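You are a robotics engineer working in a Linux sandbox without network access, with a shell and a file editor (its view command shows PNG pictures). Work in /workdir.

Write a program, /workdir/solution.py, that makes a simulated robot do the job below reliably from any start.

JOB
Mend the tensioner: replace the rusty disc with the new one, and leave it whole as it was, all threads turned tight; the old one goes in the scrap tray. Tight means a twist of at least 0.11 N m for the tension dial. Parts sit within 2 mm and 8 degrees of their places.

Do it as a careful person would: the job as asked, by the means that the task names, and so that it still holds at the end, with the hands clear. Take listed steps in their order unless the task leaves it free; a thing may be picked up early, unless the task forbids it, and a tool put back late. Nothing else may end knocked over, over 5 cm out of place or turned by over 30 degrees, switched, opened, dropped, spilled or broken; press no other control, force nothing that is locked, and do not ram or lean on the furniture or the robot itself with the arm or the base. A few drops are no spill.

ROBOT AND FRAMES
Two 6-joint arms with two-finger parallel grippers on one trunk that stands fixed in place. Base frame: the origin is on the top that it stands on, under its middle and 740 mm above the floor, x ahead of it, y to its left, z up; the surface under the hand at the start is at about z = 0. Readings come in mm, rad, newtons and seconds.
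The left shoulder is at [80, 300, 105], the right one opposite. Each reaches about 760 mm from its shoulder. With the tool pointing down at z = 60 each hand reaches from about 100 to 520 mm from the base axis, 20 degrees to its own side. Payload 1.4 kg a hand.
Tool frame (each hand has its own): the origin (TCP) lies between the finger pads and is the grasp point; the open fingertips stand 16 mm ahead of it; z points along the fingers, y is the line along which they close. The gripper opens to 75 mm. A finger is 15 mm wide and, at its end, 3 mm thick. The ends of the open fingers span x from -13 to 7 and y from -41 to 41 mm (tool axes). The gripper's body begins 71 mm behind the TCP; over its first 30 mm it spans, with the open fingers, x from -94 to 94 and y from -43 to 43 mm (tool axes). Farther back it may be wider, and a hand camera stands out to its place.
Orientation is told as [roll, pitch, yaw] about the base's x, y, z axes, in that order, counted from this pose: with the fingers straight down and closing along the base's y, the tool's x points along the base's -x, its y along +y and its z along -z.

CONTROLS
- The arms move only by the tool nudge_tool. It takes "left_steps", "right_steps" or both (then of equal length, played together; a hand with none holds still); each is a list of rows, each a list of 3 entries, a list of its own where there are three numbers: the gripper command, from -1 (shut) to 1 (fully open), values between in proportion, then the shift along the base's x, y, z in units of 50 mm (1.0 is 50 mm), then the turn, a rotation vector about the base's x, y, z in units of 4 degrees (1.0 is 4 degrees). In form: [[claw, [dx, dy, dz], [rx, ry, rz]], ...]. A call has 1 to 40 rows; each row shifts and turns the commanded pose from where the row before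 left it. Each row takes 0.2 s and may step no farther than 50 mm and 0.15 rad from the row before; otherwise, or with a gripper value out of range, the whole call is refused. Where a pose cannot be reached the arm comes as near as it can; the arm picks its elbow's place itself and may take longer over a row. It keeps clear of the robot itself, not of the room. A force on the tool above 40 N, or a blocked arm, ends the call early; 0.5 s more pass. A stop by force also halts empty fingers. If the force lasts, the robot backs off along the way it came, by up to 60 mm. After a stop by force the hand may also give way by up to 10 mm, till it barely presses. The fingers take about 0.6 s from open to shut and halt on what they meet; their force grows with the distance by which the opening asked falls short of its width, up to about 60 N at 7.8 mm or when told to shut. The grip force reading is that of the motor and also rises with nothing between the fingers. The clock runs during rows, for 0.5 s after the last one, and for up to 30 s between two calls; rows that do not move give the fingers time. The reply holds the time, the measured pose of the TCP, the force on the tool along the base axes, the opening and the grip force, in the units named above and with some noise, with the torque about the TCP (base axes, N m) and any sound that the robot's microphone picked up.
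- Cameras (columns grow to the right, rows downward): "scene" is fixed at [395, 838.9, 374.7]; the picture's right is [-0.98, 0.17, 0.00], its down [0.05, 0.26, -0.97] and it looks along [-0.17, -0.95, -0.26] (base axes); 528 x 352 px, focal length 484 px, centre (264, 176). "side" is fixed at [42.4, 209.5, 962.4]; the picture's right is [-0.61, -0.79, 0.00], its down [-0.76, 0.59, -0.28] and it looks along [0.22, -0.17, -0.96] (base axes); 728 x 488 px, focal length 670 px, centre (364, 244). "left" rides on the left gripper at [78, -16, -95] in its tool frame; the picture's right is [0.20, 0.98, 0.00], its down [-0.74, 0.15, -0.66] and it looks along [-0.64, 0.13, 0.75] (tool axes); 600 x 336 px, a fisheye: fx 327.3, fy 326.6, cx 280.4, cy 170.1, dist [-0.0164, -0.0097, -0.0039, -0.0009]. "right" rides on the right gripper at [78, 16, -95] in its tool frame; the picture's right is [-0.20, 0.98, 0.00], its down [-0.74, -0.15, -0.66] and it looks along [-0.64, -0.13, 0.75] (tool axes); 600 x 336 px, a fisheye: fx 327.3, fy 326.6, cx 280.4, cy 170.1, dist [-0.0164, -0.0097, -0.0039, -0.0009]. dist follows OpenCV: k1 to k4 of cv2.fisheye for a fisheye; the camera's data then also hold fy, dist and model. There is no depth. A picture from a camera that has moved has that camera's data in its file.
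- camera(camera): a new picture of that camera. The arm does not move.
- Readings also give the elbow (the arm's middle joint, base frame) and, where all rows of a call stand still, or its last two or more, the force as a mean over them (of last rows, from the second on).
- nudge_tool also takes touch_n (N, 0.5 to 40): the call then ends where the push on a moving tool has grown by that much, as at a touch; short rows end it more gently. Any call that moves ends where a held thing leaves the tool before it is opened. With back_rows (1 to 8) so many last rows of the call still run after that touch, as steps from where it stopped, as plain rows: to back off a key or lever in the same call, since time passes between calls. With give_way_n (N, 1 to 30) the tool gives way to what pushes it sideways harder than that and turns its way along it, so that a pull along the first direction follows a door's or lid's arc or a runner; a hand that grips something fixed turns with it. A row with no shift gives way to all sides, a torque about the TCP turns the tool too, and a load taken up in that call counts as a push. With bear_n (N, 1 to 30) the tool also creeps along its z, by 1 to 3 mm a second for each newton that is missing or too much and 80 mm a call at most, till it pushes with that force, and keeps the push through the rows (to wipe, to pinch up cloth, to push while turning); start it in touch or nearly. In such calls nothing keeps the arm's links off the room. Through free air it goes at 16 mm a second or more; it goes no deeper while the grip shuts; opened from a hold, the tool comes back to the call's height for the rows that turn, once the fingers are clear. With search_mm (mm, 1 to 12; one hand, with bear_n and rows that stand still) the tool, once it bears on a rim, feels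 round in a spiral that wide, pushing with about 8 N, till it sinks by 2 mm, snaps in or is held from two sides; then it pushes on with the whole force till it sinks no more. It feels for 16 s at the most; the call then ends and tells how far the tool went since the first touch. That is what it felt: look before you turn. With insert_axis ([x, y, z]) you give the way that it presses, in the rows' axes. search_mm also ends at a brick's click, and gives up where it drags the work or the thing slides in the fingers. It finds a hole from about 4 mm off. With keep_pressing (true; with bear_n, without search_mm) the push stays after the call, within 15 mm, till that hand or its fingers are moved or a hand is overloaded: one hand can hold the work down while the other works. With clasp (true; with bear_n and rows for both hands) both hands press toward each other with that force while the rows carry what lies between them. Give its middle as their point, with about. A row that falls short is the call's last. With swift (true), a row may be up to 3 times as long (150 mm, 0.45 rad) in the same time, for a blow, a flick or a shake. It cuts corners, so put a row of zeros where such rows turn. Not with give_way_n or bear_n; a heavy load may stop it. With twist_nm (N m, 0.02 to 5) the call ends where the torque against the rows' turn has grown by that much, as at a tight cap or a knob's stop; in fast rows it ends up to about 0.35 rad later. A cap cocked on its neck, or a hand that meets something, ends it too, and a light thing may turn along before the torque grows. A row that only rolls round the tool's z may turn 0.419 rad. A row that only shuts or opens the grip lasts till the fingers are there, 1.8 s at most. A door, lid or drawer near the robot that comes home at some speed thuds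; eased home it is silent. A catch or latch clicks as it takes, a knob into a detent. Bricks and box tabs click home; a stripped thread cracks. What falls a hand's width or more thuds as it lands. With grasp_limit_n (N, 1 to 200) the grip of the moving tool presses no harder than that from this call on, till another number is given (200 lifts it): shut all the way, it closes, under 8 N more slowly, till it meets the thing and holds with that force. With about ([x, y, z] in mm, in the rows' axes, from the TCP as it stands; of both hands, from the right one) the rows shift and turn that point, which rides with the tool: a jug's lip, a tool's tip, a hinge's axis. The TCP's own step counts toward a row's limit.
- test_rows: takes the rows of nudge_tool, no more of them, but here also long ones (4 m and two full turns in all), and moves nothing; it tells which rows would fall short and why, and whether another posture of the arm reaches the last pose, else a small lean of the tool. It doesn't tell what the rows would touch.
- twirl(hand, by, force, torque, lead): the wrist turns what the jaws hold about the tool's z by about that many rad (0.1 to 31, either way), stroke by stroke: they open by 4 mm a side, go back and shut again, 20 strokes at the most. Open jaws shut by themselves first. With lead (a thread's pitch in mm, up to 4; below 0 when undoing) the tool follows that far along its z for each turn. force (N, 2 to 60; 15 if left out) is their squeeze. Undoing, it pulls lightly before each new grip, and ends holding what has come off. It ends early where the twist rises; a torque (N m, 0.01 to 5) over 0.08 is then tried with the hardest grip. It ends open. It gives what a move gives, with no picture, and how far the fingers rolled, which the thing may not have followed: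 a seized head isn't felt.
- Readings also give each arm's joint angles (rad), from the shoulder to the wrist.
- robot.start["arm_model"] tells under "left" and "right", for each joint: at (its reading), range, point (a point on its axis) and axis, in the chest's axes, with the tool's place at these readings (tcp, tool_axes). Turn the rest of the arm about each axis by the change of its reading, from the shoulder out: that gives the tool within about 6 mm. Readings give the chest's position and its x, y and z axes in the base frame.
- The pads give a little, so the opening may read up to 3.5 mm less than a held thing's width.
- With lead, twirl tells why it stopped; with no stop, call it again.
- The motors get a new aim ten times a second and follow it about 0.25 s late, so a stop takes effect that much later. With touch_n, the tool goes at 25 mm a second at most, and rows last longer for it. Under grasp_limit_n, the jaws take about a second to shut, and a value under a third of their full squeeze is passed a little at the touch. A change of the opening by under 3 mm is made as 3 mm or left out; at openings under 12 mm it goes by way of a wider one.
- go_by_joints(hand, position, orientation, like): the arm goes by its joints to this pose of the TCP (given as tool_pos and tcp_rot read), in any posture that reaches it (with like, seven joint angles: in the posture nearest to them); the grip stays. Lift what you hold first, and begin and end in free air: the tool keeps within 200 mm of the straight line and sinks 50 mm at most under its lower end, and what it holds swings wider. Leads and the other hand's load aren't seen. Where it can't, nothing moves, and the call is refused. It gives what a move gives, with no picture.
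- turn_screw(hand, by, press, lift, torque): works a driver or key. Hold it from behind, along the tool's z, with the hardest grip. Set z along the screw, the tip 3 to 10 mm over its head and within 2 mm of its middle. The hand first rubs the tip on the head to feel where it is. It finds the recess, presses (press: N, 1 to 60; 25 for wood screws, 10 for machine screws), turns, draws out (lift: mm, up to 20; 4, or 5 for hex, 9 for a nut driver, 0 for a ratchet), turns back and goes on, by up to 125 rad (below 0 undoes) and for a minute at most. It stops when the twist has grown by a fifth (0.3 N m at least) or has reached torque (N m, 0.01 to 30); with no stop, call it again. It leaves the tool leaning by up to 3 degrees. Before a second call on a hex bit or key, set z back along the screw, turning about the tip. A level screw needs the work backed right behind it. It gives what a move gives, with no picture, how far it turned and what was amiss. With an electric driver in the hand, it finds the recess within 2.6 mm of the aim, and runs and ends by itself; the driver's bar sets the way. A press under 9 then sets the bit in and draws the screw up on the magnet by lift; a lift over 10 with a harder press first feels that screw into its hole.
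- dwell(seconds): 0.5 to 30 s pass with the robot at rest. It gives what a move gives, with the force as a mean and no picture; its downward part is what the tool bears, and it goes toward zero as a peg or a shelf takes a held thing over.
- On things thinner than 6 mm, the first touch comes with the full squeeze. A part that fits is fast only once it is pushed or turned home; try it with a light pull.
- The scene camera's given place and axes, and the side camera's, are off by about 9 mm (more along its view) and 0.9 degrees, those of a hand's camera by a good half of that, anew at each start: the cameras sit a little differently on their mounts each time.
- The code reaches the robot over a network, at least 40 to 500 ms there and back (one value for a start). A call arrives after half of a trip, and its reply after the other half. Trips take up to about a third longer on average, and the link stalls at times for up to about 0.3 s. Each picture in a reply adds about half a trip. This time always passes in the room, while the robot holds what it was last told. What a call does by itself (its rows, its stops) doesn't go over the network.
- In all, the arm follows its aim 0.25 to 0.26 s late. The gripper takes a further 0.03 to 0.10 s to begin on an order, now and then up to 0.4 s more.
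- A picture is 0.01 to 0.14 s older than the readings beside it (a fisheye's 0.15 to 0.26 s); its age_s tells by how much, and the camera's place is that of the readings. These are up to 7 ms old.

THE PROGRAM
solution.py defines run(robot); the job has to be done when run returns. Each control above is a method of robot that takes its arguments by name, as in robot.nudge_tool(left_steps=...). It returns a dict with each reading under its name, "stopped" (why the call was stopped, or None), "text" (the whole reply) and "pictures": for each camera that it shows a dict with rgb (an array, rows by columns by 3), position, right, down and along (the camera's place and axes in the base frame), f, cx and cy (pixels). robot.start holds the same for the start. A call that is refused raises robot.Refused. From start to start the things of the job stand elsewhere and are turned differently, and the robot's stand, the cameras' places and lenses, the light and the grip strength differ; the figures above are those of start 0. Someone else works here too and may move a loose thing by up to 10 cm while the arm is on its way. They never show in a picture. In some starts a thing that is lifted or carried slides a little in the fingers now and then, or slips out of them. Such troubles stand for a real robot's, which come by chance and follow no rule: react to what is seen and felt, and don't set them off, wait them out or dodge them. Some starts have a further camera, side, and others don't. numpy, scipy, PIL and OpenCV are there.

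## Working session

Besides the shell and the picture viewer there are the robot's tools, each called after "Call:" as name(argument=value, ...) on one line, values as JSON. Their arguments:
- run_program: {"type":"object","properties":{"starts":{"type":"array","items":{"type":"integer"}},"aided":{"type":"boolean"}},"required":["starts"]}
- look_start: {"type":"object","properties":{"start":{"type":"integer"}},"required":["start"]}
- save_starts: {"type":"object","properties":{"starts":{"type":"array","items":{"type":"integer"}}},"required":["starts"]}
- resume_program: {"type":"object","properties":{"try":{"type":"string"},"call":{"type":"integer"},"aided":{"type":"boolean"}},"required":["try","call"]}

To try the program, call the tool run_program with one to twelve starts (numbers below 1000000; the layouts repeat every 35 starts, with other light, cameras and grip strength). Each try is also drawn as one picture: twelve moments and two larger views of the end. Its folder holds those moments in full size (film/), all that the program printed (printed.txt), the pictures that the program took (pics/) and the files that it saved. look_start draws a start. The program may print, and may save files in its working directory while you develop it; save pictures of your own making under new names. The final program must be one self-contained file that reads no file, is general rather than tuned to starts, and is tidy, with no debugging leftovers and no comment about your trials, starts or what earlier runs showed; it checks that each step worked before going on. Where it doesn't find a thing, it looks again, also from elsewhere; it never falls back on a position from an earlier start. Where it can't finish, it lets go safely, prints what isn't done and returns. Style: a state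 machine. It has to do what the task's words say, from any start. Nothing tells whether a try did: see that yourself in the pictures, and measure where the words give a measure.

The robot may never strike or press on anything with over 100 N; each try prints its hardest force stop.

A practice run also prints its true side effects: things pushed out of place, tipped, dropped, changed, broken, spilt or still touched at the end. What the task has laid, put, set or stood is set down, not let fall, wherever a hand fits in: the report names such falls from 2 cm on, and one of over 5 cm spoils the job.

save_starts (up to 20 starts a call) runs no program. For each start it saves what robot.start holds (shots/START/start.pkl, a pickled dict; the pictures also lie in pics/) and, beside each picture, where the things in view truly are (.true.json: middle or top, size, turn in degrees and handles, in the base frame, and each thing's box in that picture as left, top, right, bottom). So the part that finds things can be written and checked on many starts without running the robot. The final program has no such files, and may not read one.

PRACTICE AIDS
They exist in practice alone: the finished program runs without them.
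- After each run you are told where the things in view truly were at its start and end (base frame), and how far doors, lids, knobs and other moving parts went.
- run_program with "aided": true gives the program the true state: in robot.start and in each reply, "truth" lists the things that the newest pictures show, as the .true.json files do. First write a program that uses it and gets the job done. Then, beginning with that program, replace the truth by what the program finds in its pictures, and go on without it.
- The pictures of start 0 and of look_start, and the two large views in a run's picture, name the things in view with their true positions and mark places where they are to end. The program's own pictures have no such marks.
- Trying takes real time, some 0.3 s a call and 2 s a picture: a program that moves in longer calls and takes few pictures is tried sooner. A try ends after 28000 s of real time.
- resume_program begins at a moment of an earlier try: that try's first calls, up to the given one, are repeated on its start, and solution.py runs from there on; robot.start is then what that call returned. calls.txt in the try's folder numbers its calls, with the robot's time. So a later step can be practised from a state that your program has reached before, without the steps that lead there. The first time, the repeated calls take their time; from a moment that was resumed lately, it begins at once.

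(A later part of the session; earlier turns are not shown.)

View /workdir/tmp/a.png

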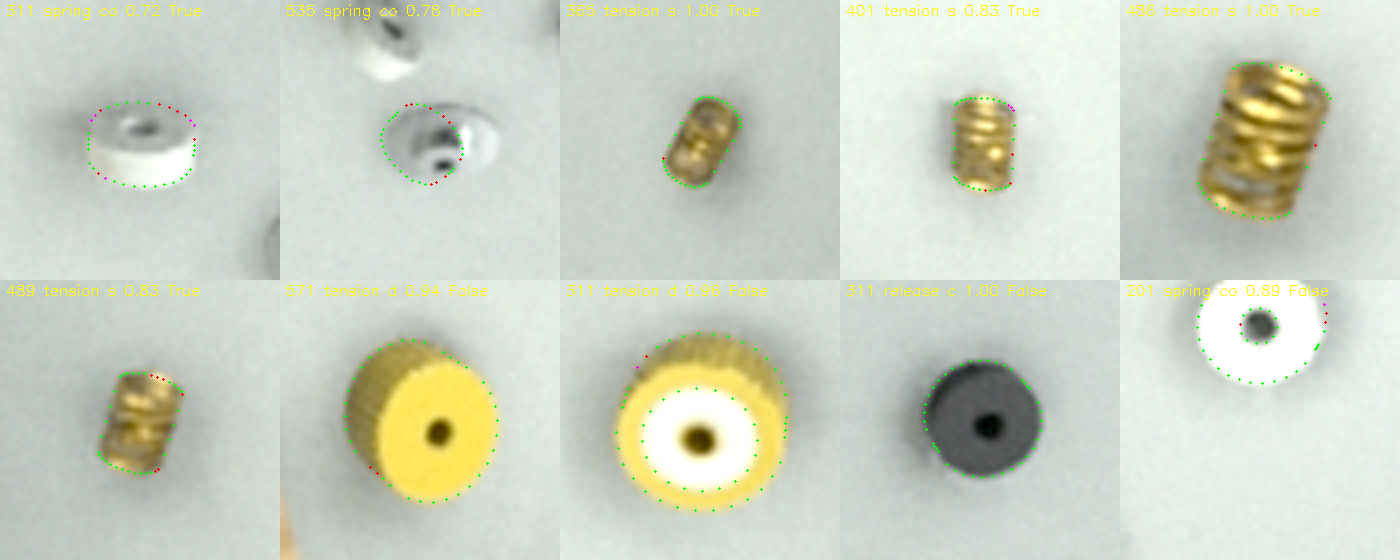

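```bash
cd /workdir && ls && wc -l src/*.py && cat build.sh && cat src/a_base.py
```

```text
__pycache__
build.sh
dev
exp
pics
runs
shots
solution.py
src
src_old
src_v2
src_v3
start0
tmp
tools
  317 src/a_base.py
  129 src/b_models.py
  180 src/c_parts.py
  184 src/d_arm.py
  756 src/e_job.py
 1566 total
#!/bin/bash
# build.sh final | dev [stop_state] | resume RUN CALL [stop_state]
cd /workdir; cat src/[a-z]_*.py > solution.py
case $1 in
 dev) cat dev/dev.py >> solution.py; [ -n "$2" ] && echo "STOP_AT='$2'.split(',')" >> solution.py;;
 resume) cat dev/dev.py >> solution.py; python3 -c "print('RESUME=(%d,%r)'%($3,open('runs/$2/state%03d.pk'%$3,'rb').read()))" >> solution.py; [ -n "$4" ] && echo "STOP_AT='$4'.split(',')" >> solution.py;;
esac
python3 -m py_compile solution.py && wc -l solution.py
"""Mend the needle tensioner: strip the post that carries the rusty disc, scrap that disc,
put the new one in its place, build the stack up again and turn the dial tight.

Lengths are in mm and angles in rad. The arm's readings are some millimetres and degrees off,
so every fine step is steered by the hand camera, which fits edge models of the tensioner,
of the fingers and of the parts to its pictures.
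"""
from collections import Counter, namedtuple
from enum import Enum, auto
from itertools import islice, product

import cv2
import numpy as np
from numpy.linalg import inv, norm
from scipy import ndimage
from scipy.spatial.transform import Rotation

# ---------------------------------------------------------------- geometry

DOWN = np.diag([-1.0, 1.0, -1.0])
UP = np.array([0.0, 0.0, 1.0])


def frame(rot, pos):
    out = np.eye(4)
    out[:3, :3], out[:3, 3] = rot, pos
    return out


def carry(pose, points):
    return np.asarray(points, float) @ pose[:3, :3].T + pose[:3, 3]


def turn(rotvec):
    return cv2.Rodrigues(np.array(rotvec, float))[0]


def rotvec_of(rot):
    return Rotation.from_matrix(rot).as_rotvec()


def nearest_rotation(matrix):
    left, _, right = np.linalg.svd(np.array(matrix, float))
    return left @ right


def upright(pos, yaw=0.0):
    return frame(turn([0, 0, yaw]), pos)


def tool_down(pos, yaw, lean=0.0, point=(0, 0, 0)):
    """A tool pose with the fingers down and this point of the tool at pos; lean swings the tips off the camera."""
    rot = turn([0, 0, yaw]) @ turn([0, -lean, 0]) @ DOWN
    return frame(rot, pos - rot @ point)


def shifted(pose, by):
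    """The pose moved by by[:3] and turned about its own origin by by[3:], both in the outer axes."""
    by = np.r_[by, np.zeros(6 - len(by))]
    return frame(turn(by[3:]) @ pose[:3, :3], pose[:3, 3] + by[:3])


def gap(to, start):
    """The six numbers that shifted() needs to get from start to to."""
    return np.r_[to[:3, 3] - start[:3, 3], rotvec_of(to[:3, :3] @ start[:3, :3].T)]


def heading(angle):
    return np.array([np.cos(angle), np.sin(angle), 0.0])


def bearing(vector):
    return np.arctan2(vector[1], vector[0])


def apart(points, other):
    """Level distance between points."""
    return norm((np.asarray(points) - other)[..., :2], axis=-1)


def wrapped(angle, period=2 * np.pi):
    return (angle + period / 2) % period - period / 2


def at_height(point, z):
    return np.array([point[0], point[1], z], float)


# ---------------------------------------------------------------- pictures

class Picture:
    """A white-balanced picture with its lens model and colour features."""

    def __init__(self, data):
        self.focal = np.array([data["f"], data.get("fy", data["f"])], float)
        self.centre = np.array([data["cx"], data["cy"]], float) - 0.5
        self.dist = data.get("dist") if data.get("model") == "fisheye" else None
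        self.pose = frame(nearest_rotation(np.transpose([data["right"], data["down"], data["along"]])),
                          data["position"])
        raw = np.asarray(data["rgb"], np.float32)[..., :3]
        self.shape = raw.shape[:2]
        self.hidden = np.zeros(self.shape, np.uint8)
        pixels = raw[::3, ::3].reshape(-1, 3)
        light = pixels.sum(1)
        pixels = pixels[light >= np.median(light)]
        self.rgb = cv2.GaussianBlur(raw / np.maximum(np.median(pixels, 0), 1), (0, 0), 0.7)
        r, g, b = cv2.split(self.rgb)
        light = (r + g + b) / 3
        self.features = {"blue": b - 1.2 * r, "warm": r - b, "yellow": (r + g) / 2 - b, "green": g - (r + b) / 2,
                         "red": r - g, "light": light, "dark": -light}

    def tint(self, feature):
        """A colour feature, made independent of the brightness."""
        return self.features[feature] / (self.features["light"] + 0.05)

    def coloured(self, colour):
        """The mask of a colour, which is given as the bounds of some tints or of the brightness."""
        images = [self.features[name] if name == "light" else self.tint(name) for name in colour]
        return np.all([(image > low) & (image < high) for image, (low, high) in zip(images, colour.values())], 0)

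    def project(self, points):
        """Pixels of points given in the camera's axes."""
        points = np.asarray(points, float)
        if self.dist is None:
            return points[..., :2] / np.maximum(points[..., 2:], 1e-3) * self.focal + self.centre
        radius = np.maximum(np.hypot(points[..., 0], points[..., 1]), 1e-9)
        angle = np.minimum(np.arctan2(radius, points[..., 2]), 1.35)
        return points[..., :2] * (angle * self._bend(angle) / radius)[..., None] * self.focal + self.centre

    def _bend(self, angle):
        square, k = angle * angle, self.dist
        return 1 + square * (k[0] + square * (k[1] + square * (k[2] + square * k[3])))

    def rays(self, pixels):
        """Unit rays, in the camera's axes, through pixels."""
        flat = (np.asarray(pixels, float) - self.centre) / self.focal
        radius = np.maximum(norm(flat, axis=-1), 1e-9)
        angle = np.arctan(radius)
        if self.dist is not None:
            angle = radius
            for _ in range(8):
                angle = radius / self._bend(np.minimum(angle, 1.35))
        return np.concatenate([flat * (np.sin(angle) / radius)[..., None], np.cos(angle)[..., None]], -1)

    def pixels_of(self, points):
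        return self.project(carry(inv(self.pose), points))

    def on_level(self, pixels, z):
        """Where the rays through pixels meet the level plane at height z."""
        rays = self.rays(pixels) @ self.pose[:3, :3].T
        return self.pose[:3, 3] + rays * ((z - self.pose[2, 3]) / np.minimum(rays[..., 2], -1e-3))[..., None]

    def inside(self, pixels, margin=0):
        return ((pixels >= margin) & (pixels <= np.array(self.shape[::-1]) - 1 - margin)).all(-1)

    def sample(self, image, pixels, outside=0.0):
        return ndimage.map_coordinates(image, [pixels[..., 1], pixels[..., 0]], order=1, cval=outside,
                                       output=np.float32)

    def shows(self, points):
        pixels = self.pixels_of(points)
        return self.inside(pixels, 2) & (self.sample(self.hidden, pixels) == 0)

    def has_colour(self, colour, points):
        """Which of the points are seen in this colour."""
        return self.shows(points) & (self.sample(self.coloured(colour).astype(np.uint8), self.pixels_of(points)) > 0.5)

    def blobs(self, mask, least):
        """The pixels of each patch of the mask that is not hidden and has at least so many."""
        count, labels, stats, _ = cv2.connectedComponentsWithStats((mask & (self.hidden == 0)).astype(np.uint8))
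        return [np.argwhere(labels == i)[:, ::-1] for i in range(1, count) if stats[i, cv2.CC_STAT_AREA] >= least]

    def cover(self, bodies, margin):
        """A mask of what convex bodies, given as points in the camera's axes, hide."""
        mask = np.zeros(self.shape, np.uint8)
        for body in bodies:
            cv2.fillConvexPoly(mask, cv2.convexHull(self.project(body).round().astype(np.int32)), 1)
        return cv2.dilate(mask, cv2.getStructuringElement(cv2.MORPH_ELLIPSE, (2 * margin + 1,) * 2))

    def slopes(self, feature, pixels, normals, reach):
        """How steeply a feature falls along each normal, in half pixels from -reach to reach."""
        steps = np.arange(-reach - 1, reach + 1.01, 0.5)
        points = pixels[:, None] + steps[None, :, None] * normals[:, None]
        sideways = (normals[:, ::-1] * [-1, 1])[:, None]
        images = cv2.split(self.rgb) if feature == "any" else [self.features[feature]]
        values = np.array([sum(self.sample(image, points + side * sideways) for side in (-1, 0, 1)) / 3
                           for image in images])
        falls = values[..., :-4] - values[..., 4:]
        return np.sqrt((falls ** 2).mean(0)) if feature == "any" else falls[0]

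    def steps(self, feature, pixels, normals, reach):
        """Offset and strength of the steepest fall of a feature along each normal."""
        falls = self.slopes(feature, pixels, normals, reach + 0.5)
        before, peak, after = falls[:, :-2], falls[:, 1:-1], falls[:, 2:]
        offsets = np.linspace(-reach, reach, peak.shape[1])
        peaks = np.where((peak >= before) & (peak >= after), peak, 0)
        pick = np.arange(len(pixels)), np.argmax(peaks * (1 - 0.4 * (offsets / reach) ** 2), 1)
        bend = np.minimum(before[pick] - 2 * peak[pick] + after[pick], -1e-9)
        return offsets[pick[1]] + 0.25 * np.clip((before[pick] - after[pick]) / bend, -1, 1), peaks[pick]


# ---------------------------------------------------------------- edge models and their fit

# Points on an edge, its direction there, the side on which the feature is high, and the layer:
# an edge is hidden where a mask is greater than its layer.
Edge = namedtuple("Edge", "feature points along inward layer")
Fit = namedtuple("Fit", "x pose hits share spread")


def line(feature, start, end, inward, count, layer=0):
    start, end = np.array(start, float), np.array(end, float)
    points = start + (np.arange(count)[:, None] + 0.5) / count * (end - start)
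    return Edge(feature, points, np.tile((end - start) / norm(end - start), (count, 1)),
                np.tile(np.array(inward, float), (count, 1)), layer)


def arc(feature, centre, radius, count, span=(0, 2 * np.pi), outside=False, layer=0):
    angles = span[0] + (span[1] - span[0]) * (np.arange(count) + 0.5) / count
    out = np.stack([np.cos(angles), np.sin(angles), 0 * angles], 1)
    return Edge(feature, np.array(centre, float) + radius * out, np.cross(UP, out), out if outside else -out, layer)


def drum_outline(feature, axis, radius, foot, top, eye, count=14, layer=0):
    """The outline of an upright cylinder as seen from eye."""
    towards = eye[:2] - axis[:2]
    middle = bearing(towards)
    half = np.arccos(min(0.99, radius / max(norm(towards), 1e-6)))
    near, far = (middle - 0.9 * half, middle + 0.9 * half), (middle + 1.1 * half, middle + 2 * np.pi - 1.1 * half)
    edges = [arc(feature, at_height(axis, z), radius, count, far if facing else near, layer=layer)
             for z, facing in ((foot, eye[2] < foot), (top, eye[2] > top))]
    if top - foot > 5:
        for side in (heading(middle + half), heading(middle - half)):
            edges.append(line(feature, at_height(axis, foot + 1) + radius * side,
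                              at_height(axis, top - 1) + radius * side, -side, 4, layer))
    return edges


def drum(axis, radius, foot, top):
    return np.concatenate([arc("", at_height(axis, z), radius, 16).points for z in (foot, top)])


def lay_edges(picture, edges, pose, mask):
    """Points, pixels, outward normals and features of the edge points that can be seen."""
    points, along, inward = (np.concatenate([getattr(edge, name) for edge in edges])
                             for name in ("points", "along", "inward"))
    features, layers = (np.concatenate([[getattr(edge, name)] * len(edge.points) for edge in edges])
                        for name in ("feature", "layer"))
    pixels = picture.project(carry(pose, points))
    tangents = picture.project(carry(pose, points + 0.1 * along)) - pixels
    normals = tangents[:, ::-1] * [-1, 1] / np.maximum(norm(tangents, axis=1), 1e-9)[:, None]
    normals *= -np.sign(((picture.project(carry(pose, points + 0.1 * inward)) - pixels) * normals).sum(1))[:, None]
    seen = picture.inside(pixels, 4)
    if mask is not None:
        seen &= picture.sample(mask, pixels) <= layers
    return points[seen], pixels[seen], normals[seen], features[seen]


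def fit_edges(picture, model, place, sigma, reaches, mask=None, start=None, contrast=0.04, tolerance=0.8):
    """Find the x for which the edges model(eye), put into the camera's axes by place(x), lie on the picture's.

    x is drawn towards zero with the spreads sigma; mask(pose) tells what is hidden.
    """
    sigma = np.array(sigma, float)
    x = np.zeros(len(sigma)) if start is None else np.array(start, float)
    hits, share, spread = 0, 0.0, sigma
    for reach in reaches:
        pose = place(x)
        points, pixels, normals, features = lay_edges(picture, model(inv(pose)[:3, 3]), pose,
                                                      mask(pose) if mask else None)
        offsets, strength = np.zeros((2, len(points)))
        for feature in set(features):
            same = features == feature
            offsets[same], strength[same] = picture.steps(feature, pixels[same], normals[same], reach)
        found = strength > contrast
        if found.sum() < 6:
            return Fit(x, pose, 0, 0.0, sigma)
        points, normals = points[found], normals[found]
        targets = (pixels[found] * normals).sum(1) + offsets[found]
        trust = np.minimum(strength[found] / (3 * contrast), 1)

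        def misses(values):
            return (picture.project(carry(place(values), points)) * normals).sum(1) - targets

        miss = misses(x)
        slope = np.array([(misses(x + step) - miss) * 1e3 for step in np.diag(sigma * 1e-3)]).T
        move = np.zeros(len(x))
        for scale in np.geomspace(reach / 2, max(reach / 6, 0.4), 6):
            weight = trust / (1 + ((miss + slope @ move) / scale) ** 2) / max(reach / 4, 0.7) ** 2
            information = slope.T @ (slope * weight[:, None]) + np.eye(len(x))
            move = -np.linalg.solve(information, slope.T @ (weight * miss) + x / sigma)
        x = x + move * sigma
        hits = int((abs(misses(x)) < tolerance).sum())
        share, spread = hits / len(found), np.sqrt(np.diag(inv(information))) * sigma
    return Fit(x, place(x), hits, share, spread)


def best_shift(picture, edges, pose, shifts, mask=None, cap=0.25, width=1.2):
    """Which of the shifts (in the camera's axes) lays the edges on the clearest steps."""
    points, _, normals, features = lay_edges(picture, edges, pose, mask)
    score = np.zeros(len(shifts))
    for feature in set(features):
        same = features == feature
        pixels = picture.project(carry(pose, points[same])[None] + shifts[:, None])
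        images = cv2.split(picture.rgb) if feature == "any" else [picture.features[feature]]
        falls = np.array([picture.sample(image, pixels - width * normals[same])
                          - picture.sample(image, pixels + width * normals[same]) for image in images])
        falls = np.sqrt((falls ** 2).mean(0)) if feature == "any" else falls[0]
        score += (np.clip(falls, -cap, cap) * picture.inside(pixels, 2 + width)).sum(1)
    return shifts[np.argmax(score)]


def grid(*axes):
    """All points of a grid; each axis is given as (reach, pitch)."""
    ticks = [np.arange(-int(reach / pitch), int(reach / pitch) + 1) * pitch for reach, pitch in axes]
    return np.stack(np.meshgrid(*ticks), -1).reshape(-1, len(axes)).astype(float)
```

```bash
cd /workdir && cat src/b_models.py src/c_parts.py
```

```text
# ---------------------------------------------------------------- the fingers and the tensioner

FINGER_TIP = 16.0    # ahead of the TCP
FINGER_FRONT = 6.0   # the fingers' flat side, towards the camera


def finger_edges(width):
    edges = []
    for side in (-1, 1):
        def spot(back, out, up):
            return [FINGER_FRONT - back, side * (width / 2 + out), FINGER_TIP - up]

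        edges += [line("dark", spot(0, 3.25, 2), spot(0, 6.73, 22), [0, -side, 0], 12),
                  line("dark", spot(0, 0.9, 0), spot(0, 2.1, 0), [0, 0, -1], 3),
                  line("dark", spot(2, 0.05, 0.05), spot(9, 0.05, 0.05), [0, side, 0], 5),
                  line("dark", spot(12.7, 0.05, 2), spot(23.95, 0.1, 14), [0, side, 0], 10)]
    return edges


def finger_bodies(width):
    """Convex pieces that hold the two fingers, in the tool's axes."""
    cuts = [(16, -5, 3.2), (-8, -25, 7.5), (-30, -45, 17), (-56, -60, 32), (-75, -60, 32)]
    bodies = []
    for side in (-1, 1):
        rings = [[[x, side * (width / 2 + y), z] for x, y in ((FINGER_FRONT, 0), (FINGER_FRONT, thick), (back, 0))]
                 for z, back, thick in cuts]
        bodies += [np.array(lower + upper) for lower, upper in zip(rings, rings[1:])]
    return bodies


def fit_mount(picture, width, given):
    """The camera's true pose in the tool's axes, from the open fingertips."""
    edges = finger_edges(width)
    coarse = best_shift(picture, edges, inv(given), grid((11, 1), (11, 1), (24, 2)), width=2.0)
    fit = fit_edges(picture, lambda eye: edges, lambda x: inv(shifted(given, x)), [20] * 3 + [0.012] * 3,
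                    (4, 3, 2, 2), start=np.r_[-given[:3, :3] @ coarse, 0, 0, 0])
    return fit._replace(pose=inv(fit.pose))


# The tensioner's axes: origin on the table between the posts, x towards the green post, y away from the label.
POSTS = {"yellow": np.array([-42.0, 0, 0]), "green": np.array([42.0, 0, 0])}
DIAL_COLOURS = {"yellow": {"yellow": (0.5, 5), "red": (-0.1, 5)}, "green": {"green": (0.25, 5), "red": (-5, -0.2)}}
BASE_HALF = (85.15, 39.75)
BASE_TOP = 16.0
PLATE_TOP = 24.0
DIAL_TOP = 114.1
FLANGES = {1: 54.5, 2: 57.5}   # heights of the two discs' rims, by their places in the stack


def base_edges(eye):
    """Where the blue base meets the table and the steel plate."""
    (long, wide), low, high = BASE_HALF, 0.55, BASE_TOP
    edges = []
    for side in (-1, 1):
        z = low if side * eye[1] > wide else high
        edges.append(line("blue", [3 - long, side * wide, z], [long - 3, side * wide, z], [0, -side, 0], 40))
        y = side * (28.87 if side * eye[1] > 28 else 28.0)
        edges.append(line("blue", [-72, y, 24.45], [72, y, 24.45], [0, side, 0], 30))
        edges.append(line("blue", [side * 75.2, -25, 24.45], [side * 75.2, 25, 24.45], [side, 0, 0], 12))
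        z = low if side * eye[0] > 107.25 else 3.6
        edges.append(line("blue", [side * 107.25, -9.5, z], [side * 107.25, 9.5, z], [-side, 0, 0], 6))
        for flank in (-1, 1):
            z = low if side * eye[0] > long else high
            clear = 24 if z == high and flank * eye[1] > 0 else 15
            edges.append(line("blue", [side * long, flank * clear, z], [side * long, flank * 37, z], [-side, 0, 0], 6))
            z = low if flank * eye[1] > 11.7 else 3.6
            edges.append(line("blue", [side * 95, flank * 11.7, z], [side * 105, flank * 11.7, z], [0, -flank, 0], 4))
    return edges


def dial_edges(colour, axis, top, eye, layer=0):
    return drum_outline(colour, axis, 16.0, top - 15.5, top - 1.0, eye, layer=layer) + [
        arc(colour, at_height(axis, top), 11.0, 20, outside=True, layer=layer)]


def stack_bodies(axis, top=DIAL_TOP):
    """Convex pieces that hold a post with what is stacked on it up to top."""
    shapes = [(10, 24, 46), (16, 50, 61), (12, 61, 98), (16, 98, DIAL_TOP)]
    return [drum(axis, 3.5, 46, 112)] + [drum(axis, radius, foot, min(head, top))
                                         for radius, foot, head in shapes if foot < top]


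def tensioner_bodies(tops):
    """Convex pieces that hold the base and the posts; tops tells how high each post is stacked."""
    base = grid((1, 1), (1, 1), (1, 1)) * [*BASE_HALF, PLATE_TOP / 2] + PLATE_TOP / 2 * UP
    return [base] + [body for colour, top in tops.items() for body in stack_bodies(POSTS[colour], top)]


def fit_tensioner(picture, guess, tops, rough=False):
    """The tensioner's pose in the camera's axes, near guess; tops tells how high each post is stacked."""
    about = upright([0, 0, 60])
    sigma, reaches = ([12] * 3 + [0.08] * 3, (25, 20, 15, 10, 6, 4, 3, 2)) if rough else (
        [3] * 3 + [0.015] * 3, (7, 4, 2, 2))

    def model(eye):
        edges = base_edges(eye)
        for colour, top in tops.items():
            if top == DIAL_TOP:
                edges += dial_edges(colour, POSTS[colour], top, eye, layer=1)
        return edges

    def mask(pose):
        stacks = [carry(pose, body) for body in tensioner_bodies(tops)[1:]]
        return np.maximum(picture.cover(stacks, 3), 2 * picture.hidden)

    return fit_edges(picture, model, lambda x: guess @ shifted(about, x) @ inv(about), sigma, reaches, mask)


def find_tensioner(picture):
    """Fits of the tensioner to each pair of a yellow and a green patch that lie as far apart as its dials."""
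    spots = {name: [picture.on_level((blob.min(0) + blob.max(0)) / 2, DIAL_TOP - 6)
                    for blob in picture.blobs(picture.coloured(colour), 40)] for name, colour in DIAL_COLOURS.items()}
    guesses = [upright(at_height((yellow + green) / 2, 0), bearing(green - yellow))
               for yellow in spots["yellow"] for green in spots["green"] if 60 < apart(yellow, green) < 115]
    fits = [fit_tensioner(picture, inv(picture.pose) @ guess, dict.fromkeys(POSTS, DIAL_TOP), rough=True)
            for guess in guesses]
    return [fit for fit in fits if all(
        picture.has_colour(colour, carry(picture.pose @ fit.pose, drum(POSTS[name], 13.5, 106, DIAL_TOP))).sum() > 3
        for name, colour in DIAL_COLOURS.items())]


def rust_on(picture, middle):
    """How brown the near rim of the disc around middle looks."""
    towards = bearing(picture.pose[:3, 3] - middle)
    rim = arc("", middle, 16.0, 11, (towards - 0.9, towards + 0.9)).points
    rim = rim[picture.shows(rim)]
    return list(picture.sample(picture.tint("warm"), picture.pixels_of(rim)))


# ---------------------------------------------------------------- the parts

ORIGIN = np.zeros(3)
POST_TOP = 108.0
POST_WIDTH = 6.0
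THREAD = 4.0         # how far the dial travels on its thread
REST_TOP = 8.0
TRAY_FLOOR = 4.0

# seat: height of the underside on the post; width: where the fingers take it; clear: how far above the
# underside the fingertips stay; face: radius and height of a ring on it that shows its colour; lying: on its side.
Part = namedtuple("Part", "name seat height radius width clear edges face colour lying", defaults=[False])
Found = namedtuple("Found", "part place yaw share")
STANDING = [3, 3, 0.3, 0.01, 0.01, 0.3]   # how well the pose of a part on the table is known before its fit
TRAY_RED = {"red": (0.75, 5)}
STEEL = {"warm": (-0.2, 0.25), "green": (-0.1, 0.1)}


def hole(radius, z):
    return arc("any", [0, 0, z], radius, 12, outside=True)


def white_collar_edges(eye):
    return drum_outline("any", ORIGIN, 10.9, 0.2, 7.6, eye, 16) + [hole(3.3, 8.0)]


def spring_edges(eye):
    return drum_outline("yellow", ORIGIN, 6.0, 0.55, 14.95, eye, 10)


def black_collar_edges(eye):
    return drum_outline("dark", ORIGIN, 11.8, 0.1, 7.25, eye, 16)


def felt_edges(eye):
    return drum_outline("red", ORIGIN, 9.0, 0.3, 3.7, eye, 16)


def upper_disc_edges(eye):
    return drum_outline("any", ORIGIN, 16.1, 0.8, 1.8, eye, 22)


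def lower_disc_edges(eye):
    return drum_outline("any", ORIGIN, 16.0, 7.25, 8.5, eye, 22) + [hole(3.2, 10.0)]


def stack_of(colour):
    """What a post carries, from the bottom up."""
    return [
        Part("felt washer", 42, 4, 9, 18, 1.0, felt_edges, (6.5, 4), {"red": (0.6, 5)}),
        Part("lower disc", 46, 10, 16, 32, 3.0, lower_disc_edges, (11, 10), STEEL),
        Part("upper disc", 56, 10, 16, 16, 5.3, upper_disc_edges, (13, 3), STEEL),
        Part("release collar", 66, 8, 12, 24, 1.5, black_collar_edges, (8, 8), {**STEEL, "light": (0, 0.55)}),
        Part("tension spring", 74, 16, 6.5, 13, 3.0, spring_edges, (4, 10), {"yellow": (0.35, 3)}),
        Part("spring collar", 90, 8, 11, 22, 1.5, white_collar_edges, (7.5, 8), {**STEEL, "light": (0.45, 3)}),
        Part("tension dial", 98, 16, 16, 32, 3.0, lambda eye: dial_edges(colour, ORIGIN, 16.1, eye), (13.5, 16),
             DIAL_COLOURS[colour])]


def rusty(disc):
    return disc._replace(name="rusty disc", colour={"warm": (0.35, 3), "red": (0.2, 1)})


def on_its_side(part):
    """A cylindrical part as it looks and is taken when it lies with its axis along x."""
    pose = frame(turn([0, np.pi / 2, 0]), [-part.height / 2, 0, part.radius])
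    rot, feature = pose[:3, :3], part.edges(UP)[0].feature

    def edges(eye):
        outline = drum_outline(feature, ORIGIN, part.radius - 0.2, 0.4, part.height - 0.4, carry(inv(pose), eye))
        return [edge._replace(points=carry(pose, edge.points), along=edge.along @ rot.T, inward=edge.inward @ rot.T)
                for edge in outline]

    return part._replace(height=2 * part.radius, clear=part.radius - 5.5, edges=edges, face=(3, 1.7 * part.radius),
                         lying=True)


def postures(part):
    """The ways in which a part that fell may have come to rest."""
    if "disc" in part.name:
        return [part]
    upside_down = part._replace(edges=lambda eye: part.edges(eye)[:-1], face=(7, part.height))
    return [part, on_its_side(part)] + [upside_down] * ("dial" in part.name)


def fit_part(picture, part, guess, sigma, moves=None, hidden=None):
    """The part's pose near guess, in the axes of picture.pose.

    sigma is for its place, its two tilts and its yaw; the fit begins at the best of the moves, if there are any.
    """
    camera = inv(picture.pose)
    hidden = picture.hidden if hidden is None else hidden
    if moves is not None:
        shift = best_shift(picture, part.edges(inv(camera @ guess)[:3, 3]), camera @ guess,
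                           moves @ camera[:3, :3].T, cap=0.15, width=1.6)
        guess = shifted(guess, shift @ camera[:3, :3])
    pixels_per_mm = picture.focal[0] / norm((camera @ guess)[:3, 3])
    fit = fit_edges(picture, part.edges, lambda x: camera @ shifted(guess, x), sigma, (3, 2, 2),
                    lambda pose: hidden, contrast=0.025, tolerance=max(0.8, 0.5 * pixels_per_mm))
    return fit._replace(pose=shifted(guess, fit.x))


def face_of(part, count):
    return arc("", [0, 0, part.face[1]], part.face[0], count).points


def is_missing(picture, part, place):
    """Whether the picture shows that the part is not at this place."""
    face = place + face_of(part, 32)
    face = face[picture.shows(face)]
    return len(face) > 5 and picture.has_colour(part.colour, face).mean() < 0.4


def find_part(picture, shapes, near, reach, others=()):
    """The best fit of any of the shapes within reach of near and on its level, away from the places of others."""
    found = []
    moves = grid((min(reach, 32), 1.5), (min(reach, 32), 1.5), (0, 1))
    for part, tile in product(shapes, near + grid((reach + 29, 60), (reach + 29, 60), (0, 1))):
        likely = picture.has_colour(part.colour, (tile + moves)[:, None] + face_of(part, 8)).mean(1) > 0.6
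        for other in others:
            likely &= apart(tile + moves, other) > 15
        for yaw in np.arange(6 if part.lying else 1) * np.pi / 6 if likely.any() else ():
            fit = fit_part(picture, part, upright(tile, yaw), STANDING, moves[likely])
            if fit.share > 0.62 and fit.hits > 0.45 * sum(len(edge.points) for edge in part.edges(99 * UP)):
                found.append(Found(part, fit.pose[:3, 3], bearing(fit.pose[:3, 0]), fit.share))
    return max(found, key=lambda item: item.share, default=None)


def follow_part(picture, part, place, yaw):
    """A better place for a part that was seen at this one; only its edges count, as shadows change its colour."""
    fit = fit_part(picture, part, upright(place, yaw), STANDING, grid((7.5, 1.5), (7.5, 1.5), (0, 1)))
    return at_height(fit.pose[:3, 3], place[2]) if fit.share > 0.6 else place


def patches(picture, mask, z, sides):
    """Outlines, on the level z, of the patches of a mask whose two sides lie within these bounds."""
    outlines = [cv2.convexHull(picture.on_level(blob, z)[:, :2].astype(np.float32))
                for blob in picture.blobs(mask, 150)]
    return [outline for outline in outlines if all(sides[0] < side < sides[1] for side in cv2.minAreaRect(outline)[1])]


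def middle_of(outline, z):
    return at_height(cv2.minAreaRect(outline)[0], z)


def depth_in(outline, point):
    return cv2.pointPolygonTest(outline, (float(point[0]), float(point[1])), True)


def find_tray(picture):
    """The outline of what is seen of the red tray, or None."""
    return max(patches(picture, picture.coloured(TRAY_RED), 14, (35, 170)), key=cv2.contourArea, default=None)


def is_outside_tray(picture, spot):
    """Whether the picture shows that the tray's floor does not lie around a spot."""
    ring = np.vstack([arc("", spot, radius, 24).points for radius in (22, 30)])
    ring = ring[picture.shows(ring)]
    return len(ring) > 8 and picture.has_colour(TRAY_RED, ring).mean() < 0.5


def find_rest(picture):
    """The outline of what is seen of the wooden rest, or None."""
    warm, red = picture.tint("warm"), picture.tint("red")
    wood = (warm > 0.3) & (warm < 0.85) & (red > 0.3 * warm) & (red < 0.65 * warm)
    return max(patches(picture, wood, REST_TOP, (40, 100)), key=cv2.contourArea, default=None)


def is_bare(picture, spot, radius):
    """Whether the picture shows nothing but the plain table around a spot."""
    points = spot + grid((radius, 1.5), (radius, 1.5), (0, 1))
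    points = points[apart(points, spot) < radius]
    seen = picture.shows(points)
    pixels = picture.pixels_of(points[seen])
    smooth = cv2.GaussianBlur(picture.features["light"], (0, 0), 1.2)
    marked = np.hypot(*np.gradient(smooth)) > 0.03
    marked |= (abs(picture.tint("warm")) > 0.25) | (smooth < 0.4)
    return seen.mean() > 0.5 and (picture.sample(marked.astype(np.uint8), pixels) > 0).sum() < 6
```

```bash
cd /workdir && cat src/d_arm.py
```

```text
# ---------------------------------------------------------------- the arm

FULL_OPEN = 75.0
LEANS = np.arange(0, 0.9, 0.06)
LEVER = np.array([1, 1, 1, 200, 200, 200])   # weighs turns against shifts


class Arm:
    """One arm with its hand camera. Its poses are the true ones, as far as the pictures have shown them."""

    def __init__(self, robot, side):
        self.robot, self.side = robot, side
        model = robot.start["arm_model"][side]
        chest = frame(nearest_rotation(np.transpose(robot.start["chest axes"])), robot.start["chest position"])
        self.used = np.flatnonzero(norm(model["axis"], axis=1))
        axes = np.array(model["axis"])[self.used] @ chest[:3, :3].T
        self.axes = axes / norm(axes, axis=1)[:, None]
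        self.pivots = carry(chest, model["point"])[self.used]
        self.zero = np.array(model["at"])[self.used]
        self.limits = np.array(model["range"])[self.used].T
        self.tool = chest @ frame(nearest_rotation(np.transpose(model["tool_axes"])), model["tcp"])
        self.foot = at_height(self.pivots[0], 0)
        self.forget()
        self.opening = FULL_OPEN
        self.note(robot.start)
        picture = Picture(robot.start["pictures"][side])
        self.mount = inv(self.read) @ picture.pose   # the camera's pose in the tool's axes
        self.given_mount, self.mount_shifts = self.mount, []
        self.measure_mount(picture)

    # ---- kinematics

    def chain(self, joints):
        """The tool's pose for these joint angles, and its derivatives."""
        moved, axes, pivots = np.eye(4), [], []
        for axis, pivot, angle in zip(self.axes, self.pivots, joints - self.zero):
            axes.append(moved[:3, :3] @ axis)
            pivots.append(carry(moved, pivot))
            rot = turn(axis * angle)
            moved = moved @ frame(rot, pivot - rot @ pivot)
        pose = moved @ self.tool
        return pose, np.hstack([np.cross(axes, pose[:3, 3] - np.array(pivots)), axes]).T

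    def modelled(self, joints):
        pose, slope = self.chain(joints + self.errors[:6])
        return shifted(pose, self.errors[6:]), slope

    def trim_at(self, pose):
        return self.trim * np.exp(-(apart(pose[:3, 3], self.trim_place) / 70) ** 2)

    def joints_for(self, pose, joints, margin=0.0):
        """Joint readings for a true pose, and whether they reach it."""
        goal = shifted(pose, -self.trim_at(pose))
        for _ in range(25):
            now, slope = self.modelled(joints)
            miss, slope = gap(goal, now) * LEVER, slope * LEVER[:, None]
            if norm(miss) < 0.05:
                return joints, True
            step = np.linalg.solve(slope.T @ slope + 25 * np.eye(6), slope.T @ miss)
            before, joints = joints, np.clip(joints + step / max(1, 2 * abs(step).max()),
                                             self.limits[0] + margin, self.limits[1] - margin)
            if abs(joints - before).max() < 1e-4:
                break
        return joints, False

    def reaches(self, pose):
        return self.joints_for(pose, self.zero, margin=0.02)[1]

    def within_reach(self, pose):
        """The pose, leant outwards no more than the arm needs to reach it."""
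        axis = heading(self.azimuth(pose[:3, 3]) - np.pi / 2)
        leant = (shifted(pose, np.r_[ORIGIN, lean * axis]) for lean in LEANS)
        return next(filter(self.reaches, leant), pose)

    def azimuth(self, point):
        return bearing(point - self.foot)

    def measure_mount(self, picture):
        fit = fit_mount(picture, self.width, self.given_mount)
        if fit.hits > 42:
            self.mount_shifts.append(fit.x)
            self.mount = shifted(self.given_mount, np.median(self.mount_shifts, 0))

    def forget(self):
        self.errors = np.zeros(9)       # of the six joint readings and of the foot's place
        self.sightings = []             # joint readings, and where the camera truly was
        self.trim = np.zeros(6)         # what those errors left unexplained at the last sighting
        self.trim_place = self.foot

    def calibrate(self, camera):
        """Add a sighting of the camera at this true pose, and find the errors that explain all sightings."""
        self.sightings.append((self.joints, camera))
        prior = np.diag(0.5 / np.array([0.04] * 6 + [25.0] * 3))
        for _ in range(3):
            slopes, misses = [prior], [-prior @ self.errors]
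            for joints, seen in self.sightings:
                now, slope = self.modelled(joints)
                slopes.append(np.hstack([slope, np.eye(6)[:, :3]]) * LEVER[:, None])
                misses.append(gap(seen @ inv(self.mount), now) * LEVER)
            self.errors = self.errors + np.linalg.lstsq(np.vstack(slopes), np.concatenate(misses), rcond=None)[0]
        self.correct(camera)

    def correct(self, camera):
        """Take it that the camera is now at this pose."""
        pose = camera @ inv(self.mount)
        self.trim, self.trim_place = gap(pose, self.modelled(self.joints)[0]), pose[:3, 3]

    # ---- readings

    def note(self, reply):
        self.reply = reply
        self.read = frame(Rotation.from_euler("xyz", reply[f"{self.side}_tcp_rot"]).as_matrix() @ DOWN,
                          reply[f"{self.side}_tool_pos"])
        joints = np.array(reply[f"{self.side}_joint angles"])[self.used]
        now, slope = self.chain(joints)
        self.joints = joints + np.linalg.lstsq(slope, gap(self.read, now), rcond=None)[0]
        self.width = reply[f"{self.side}_grip_width"]

    @property
    def pose(self):
        pose = self.modelled(self.joints)[0]
        return shifted(pose, self.trim_at(pose))

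    def picture(self):
        picture = Picture(self.robot.camera(camera=self.side)["pictures"][self.side])
        picture.pose = self.pose @ self.mount
        picture.hidden = picture.cover([carry(inv(self.mount), body) for body in finger_bodies(self.width)], 2)
        return picture

    # ---- moves

    def path(self, start, goal, pace):
        """Poses from start to goal that swing round the arm's foot, one for each row."""
        azimuths = [self.azimuth(pose[:3, 3]) for pose in (start, goal)]
        first, last = (inv(upright(self.foot, angle)) @ pose for angle, pose in zip(azimuths, (start, goal)))
        swing, change = wrapped(azimuths[1] - azimuths[0]), gap(last, first)
        length = np.hypot(norm(change[:3]), swing * max(first[0, 3], last[0, 3]))
        count = int(max(length, 230 * norm(change[3:] + swing * UP)) / pace) + 1
        return [upright(self.foot, azimuths[0] + swing * i / count) @ shifted(first, change * i / count)
                for i in range(1, count + 1)]

    def rows(self, goals, pace, start=None):
        poses = [self.pose if start is None else start]
        for goal in goals:
            poses += self.path(poses[-1], goal, pace)
        joints, aims, rows = self.joints, [], []
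        for pose in poses:
            joints = self.joints_for(pose, joints)[0]
            aims.append(self.chain(joints)[0])
        for before, after in zip(aims, aims[1:]):
            step = gap(after, before)
            count = int(max(norm(step[:3]) / 48, norm(step[3:]) / 0.145)) + 1
            rows += [self.row(step / count)] * count
        return rows

    def row(self, step=np.zeros(6)):
        return [2 * self.opening / FULL_OPEN - 1, (step[:3] / 50).tolist(), (np.degrees(step[3:]) / 4).tolist()]

    def nudge(self, rows, **options):
        """Play rows; tells whether they were stopped."""
        for first in range(0, len(rows), 40):
            self.note(self.robot.nudge_tool(**{f"{self.side}_steps": rows[first:first + 40]}, **options))
            if self.reply["stopped"]:
                return True
        return False

    def move(self, *goals, pace=30.0, start=None, **options):
        """Go through the goals. The rows count from start, if given, and else from where the tool is."""
        return self.nudge(self.rows(goals, pace, start) + [self.row()], **options)

    def accepts(self, *goals):
        """Whether the robot can go through the goals without meeting its own body."""
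        rows = self.rows(goals, 45.0)[:40]
        return "fall short" not in self.robot.test_rows(**{f"{self.side}_steps": rows})["text"]

    def open(self, width):
        self.opening = min(width, FULL_OPEN)
        self.nudge([self.row()])

    def shut(self, force):
        self.opening = 0.0
        self.nudge([self.row()], grasp_limit_n=force)
```

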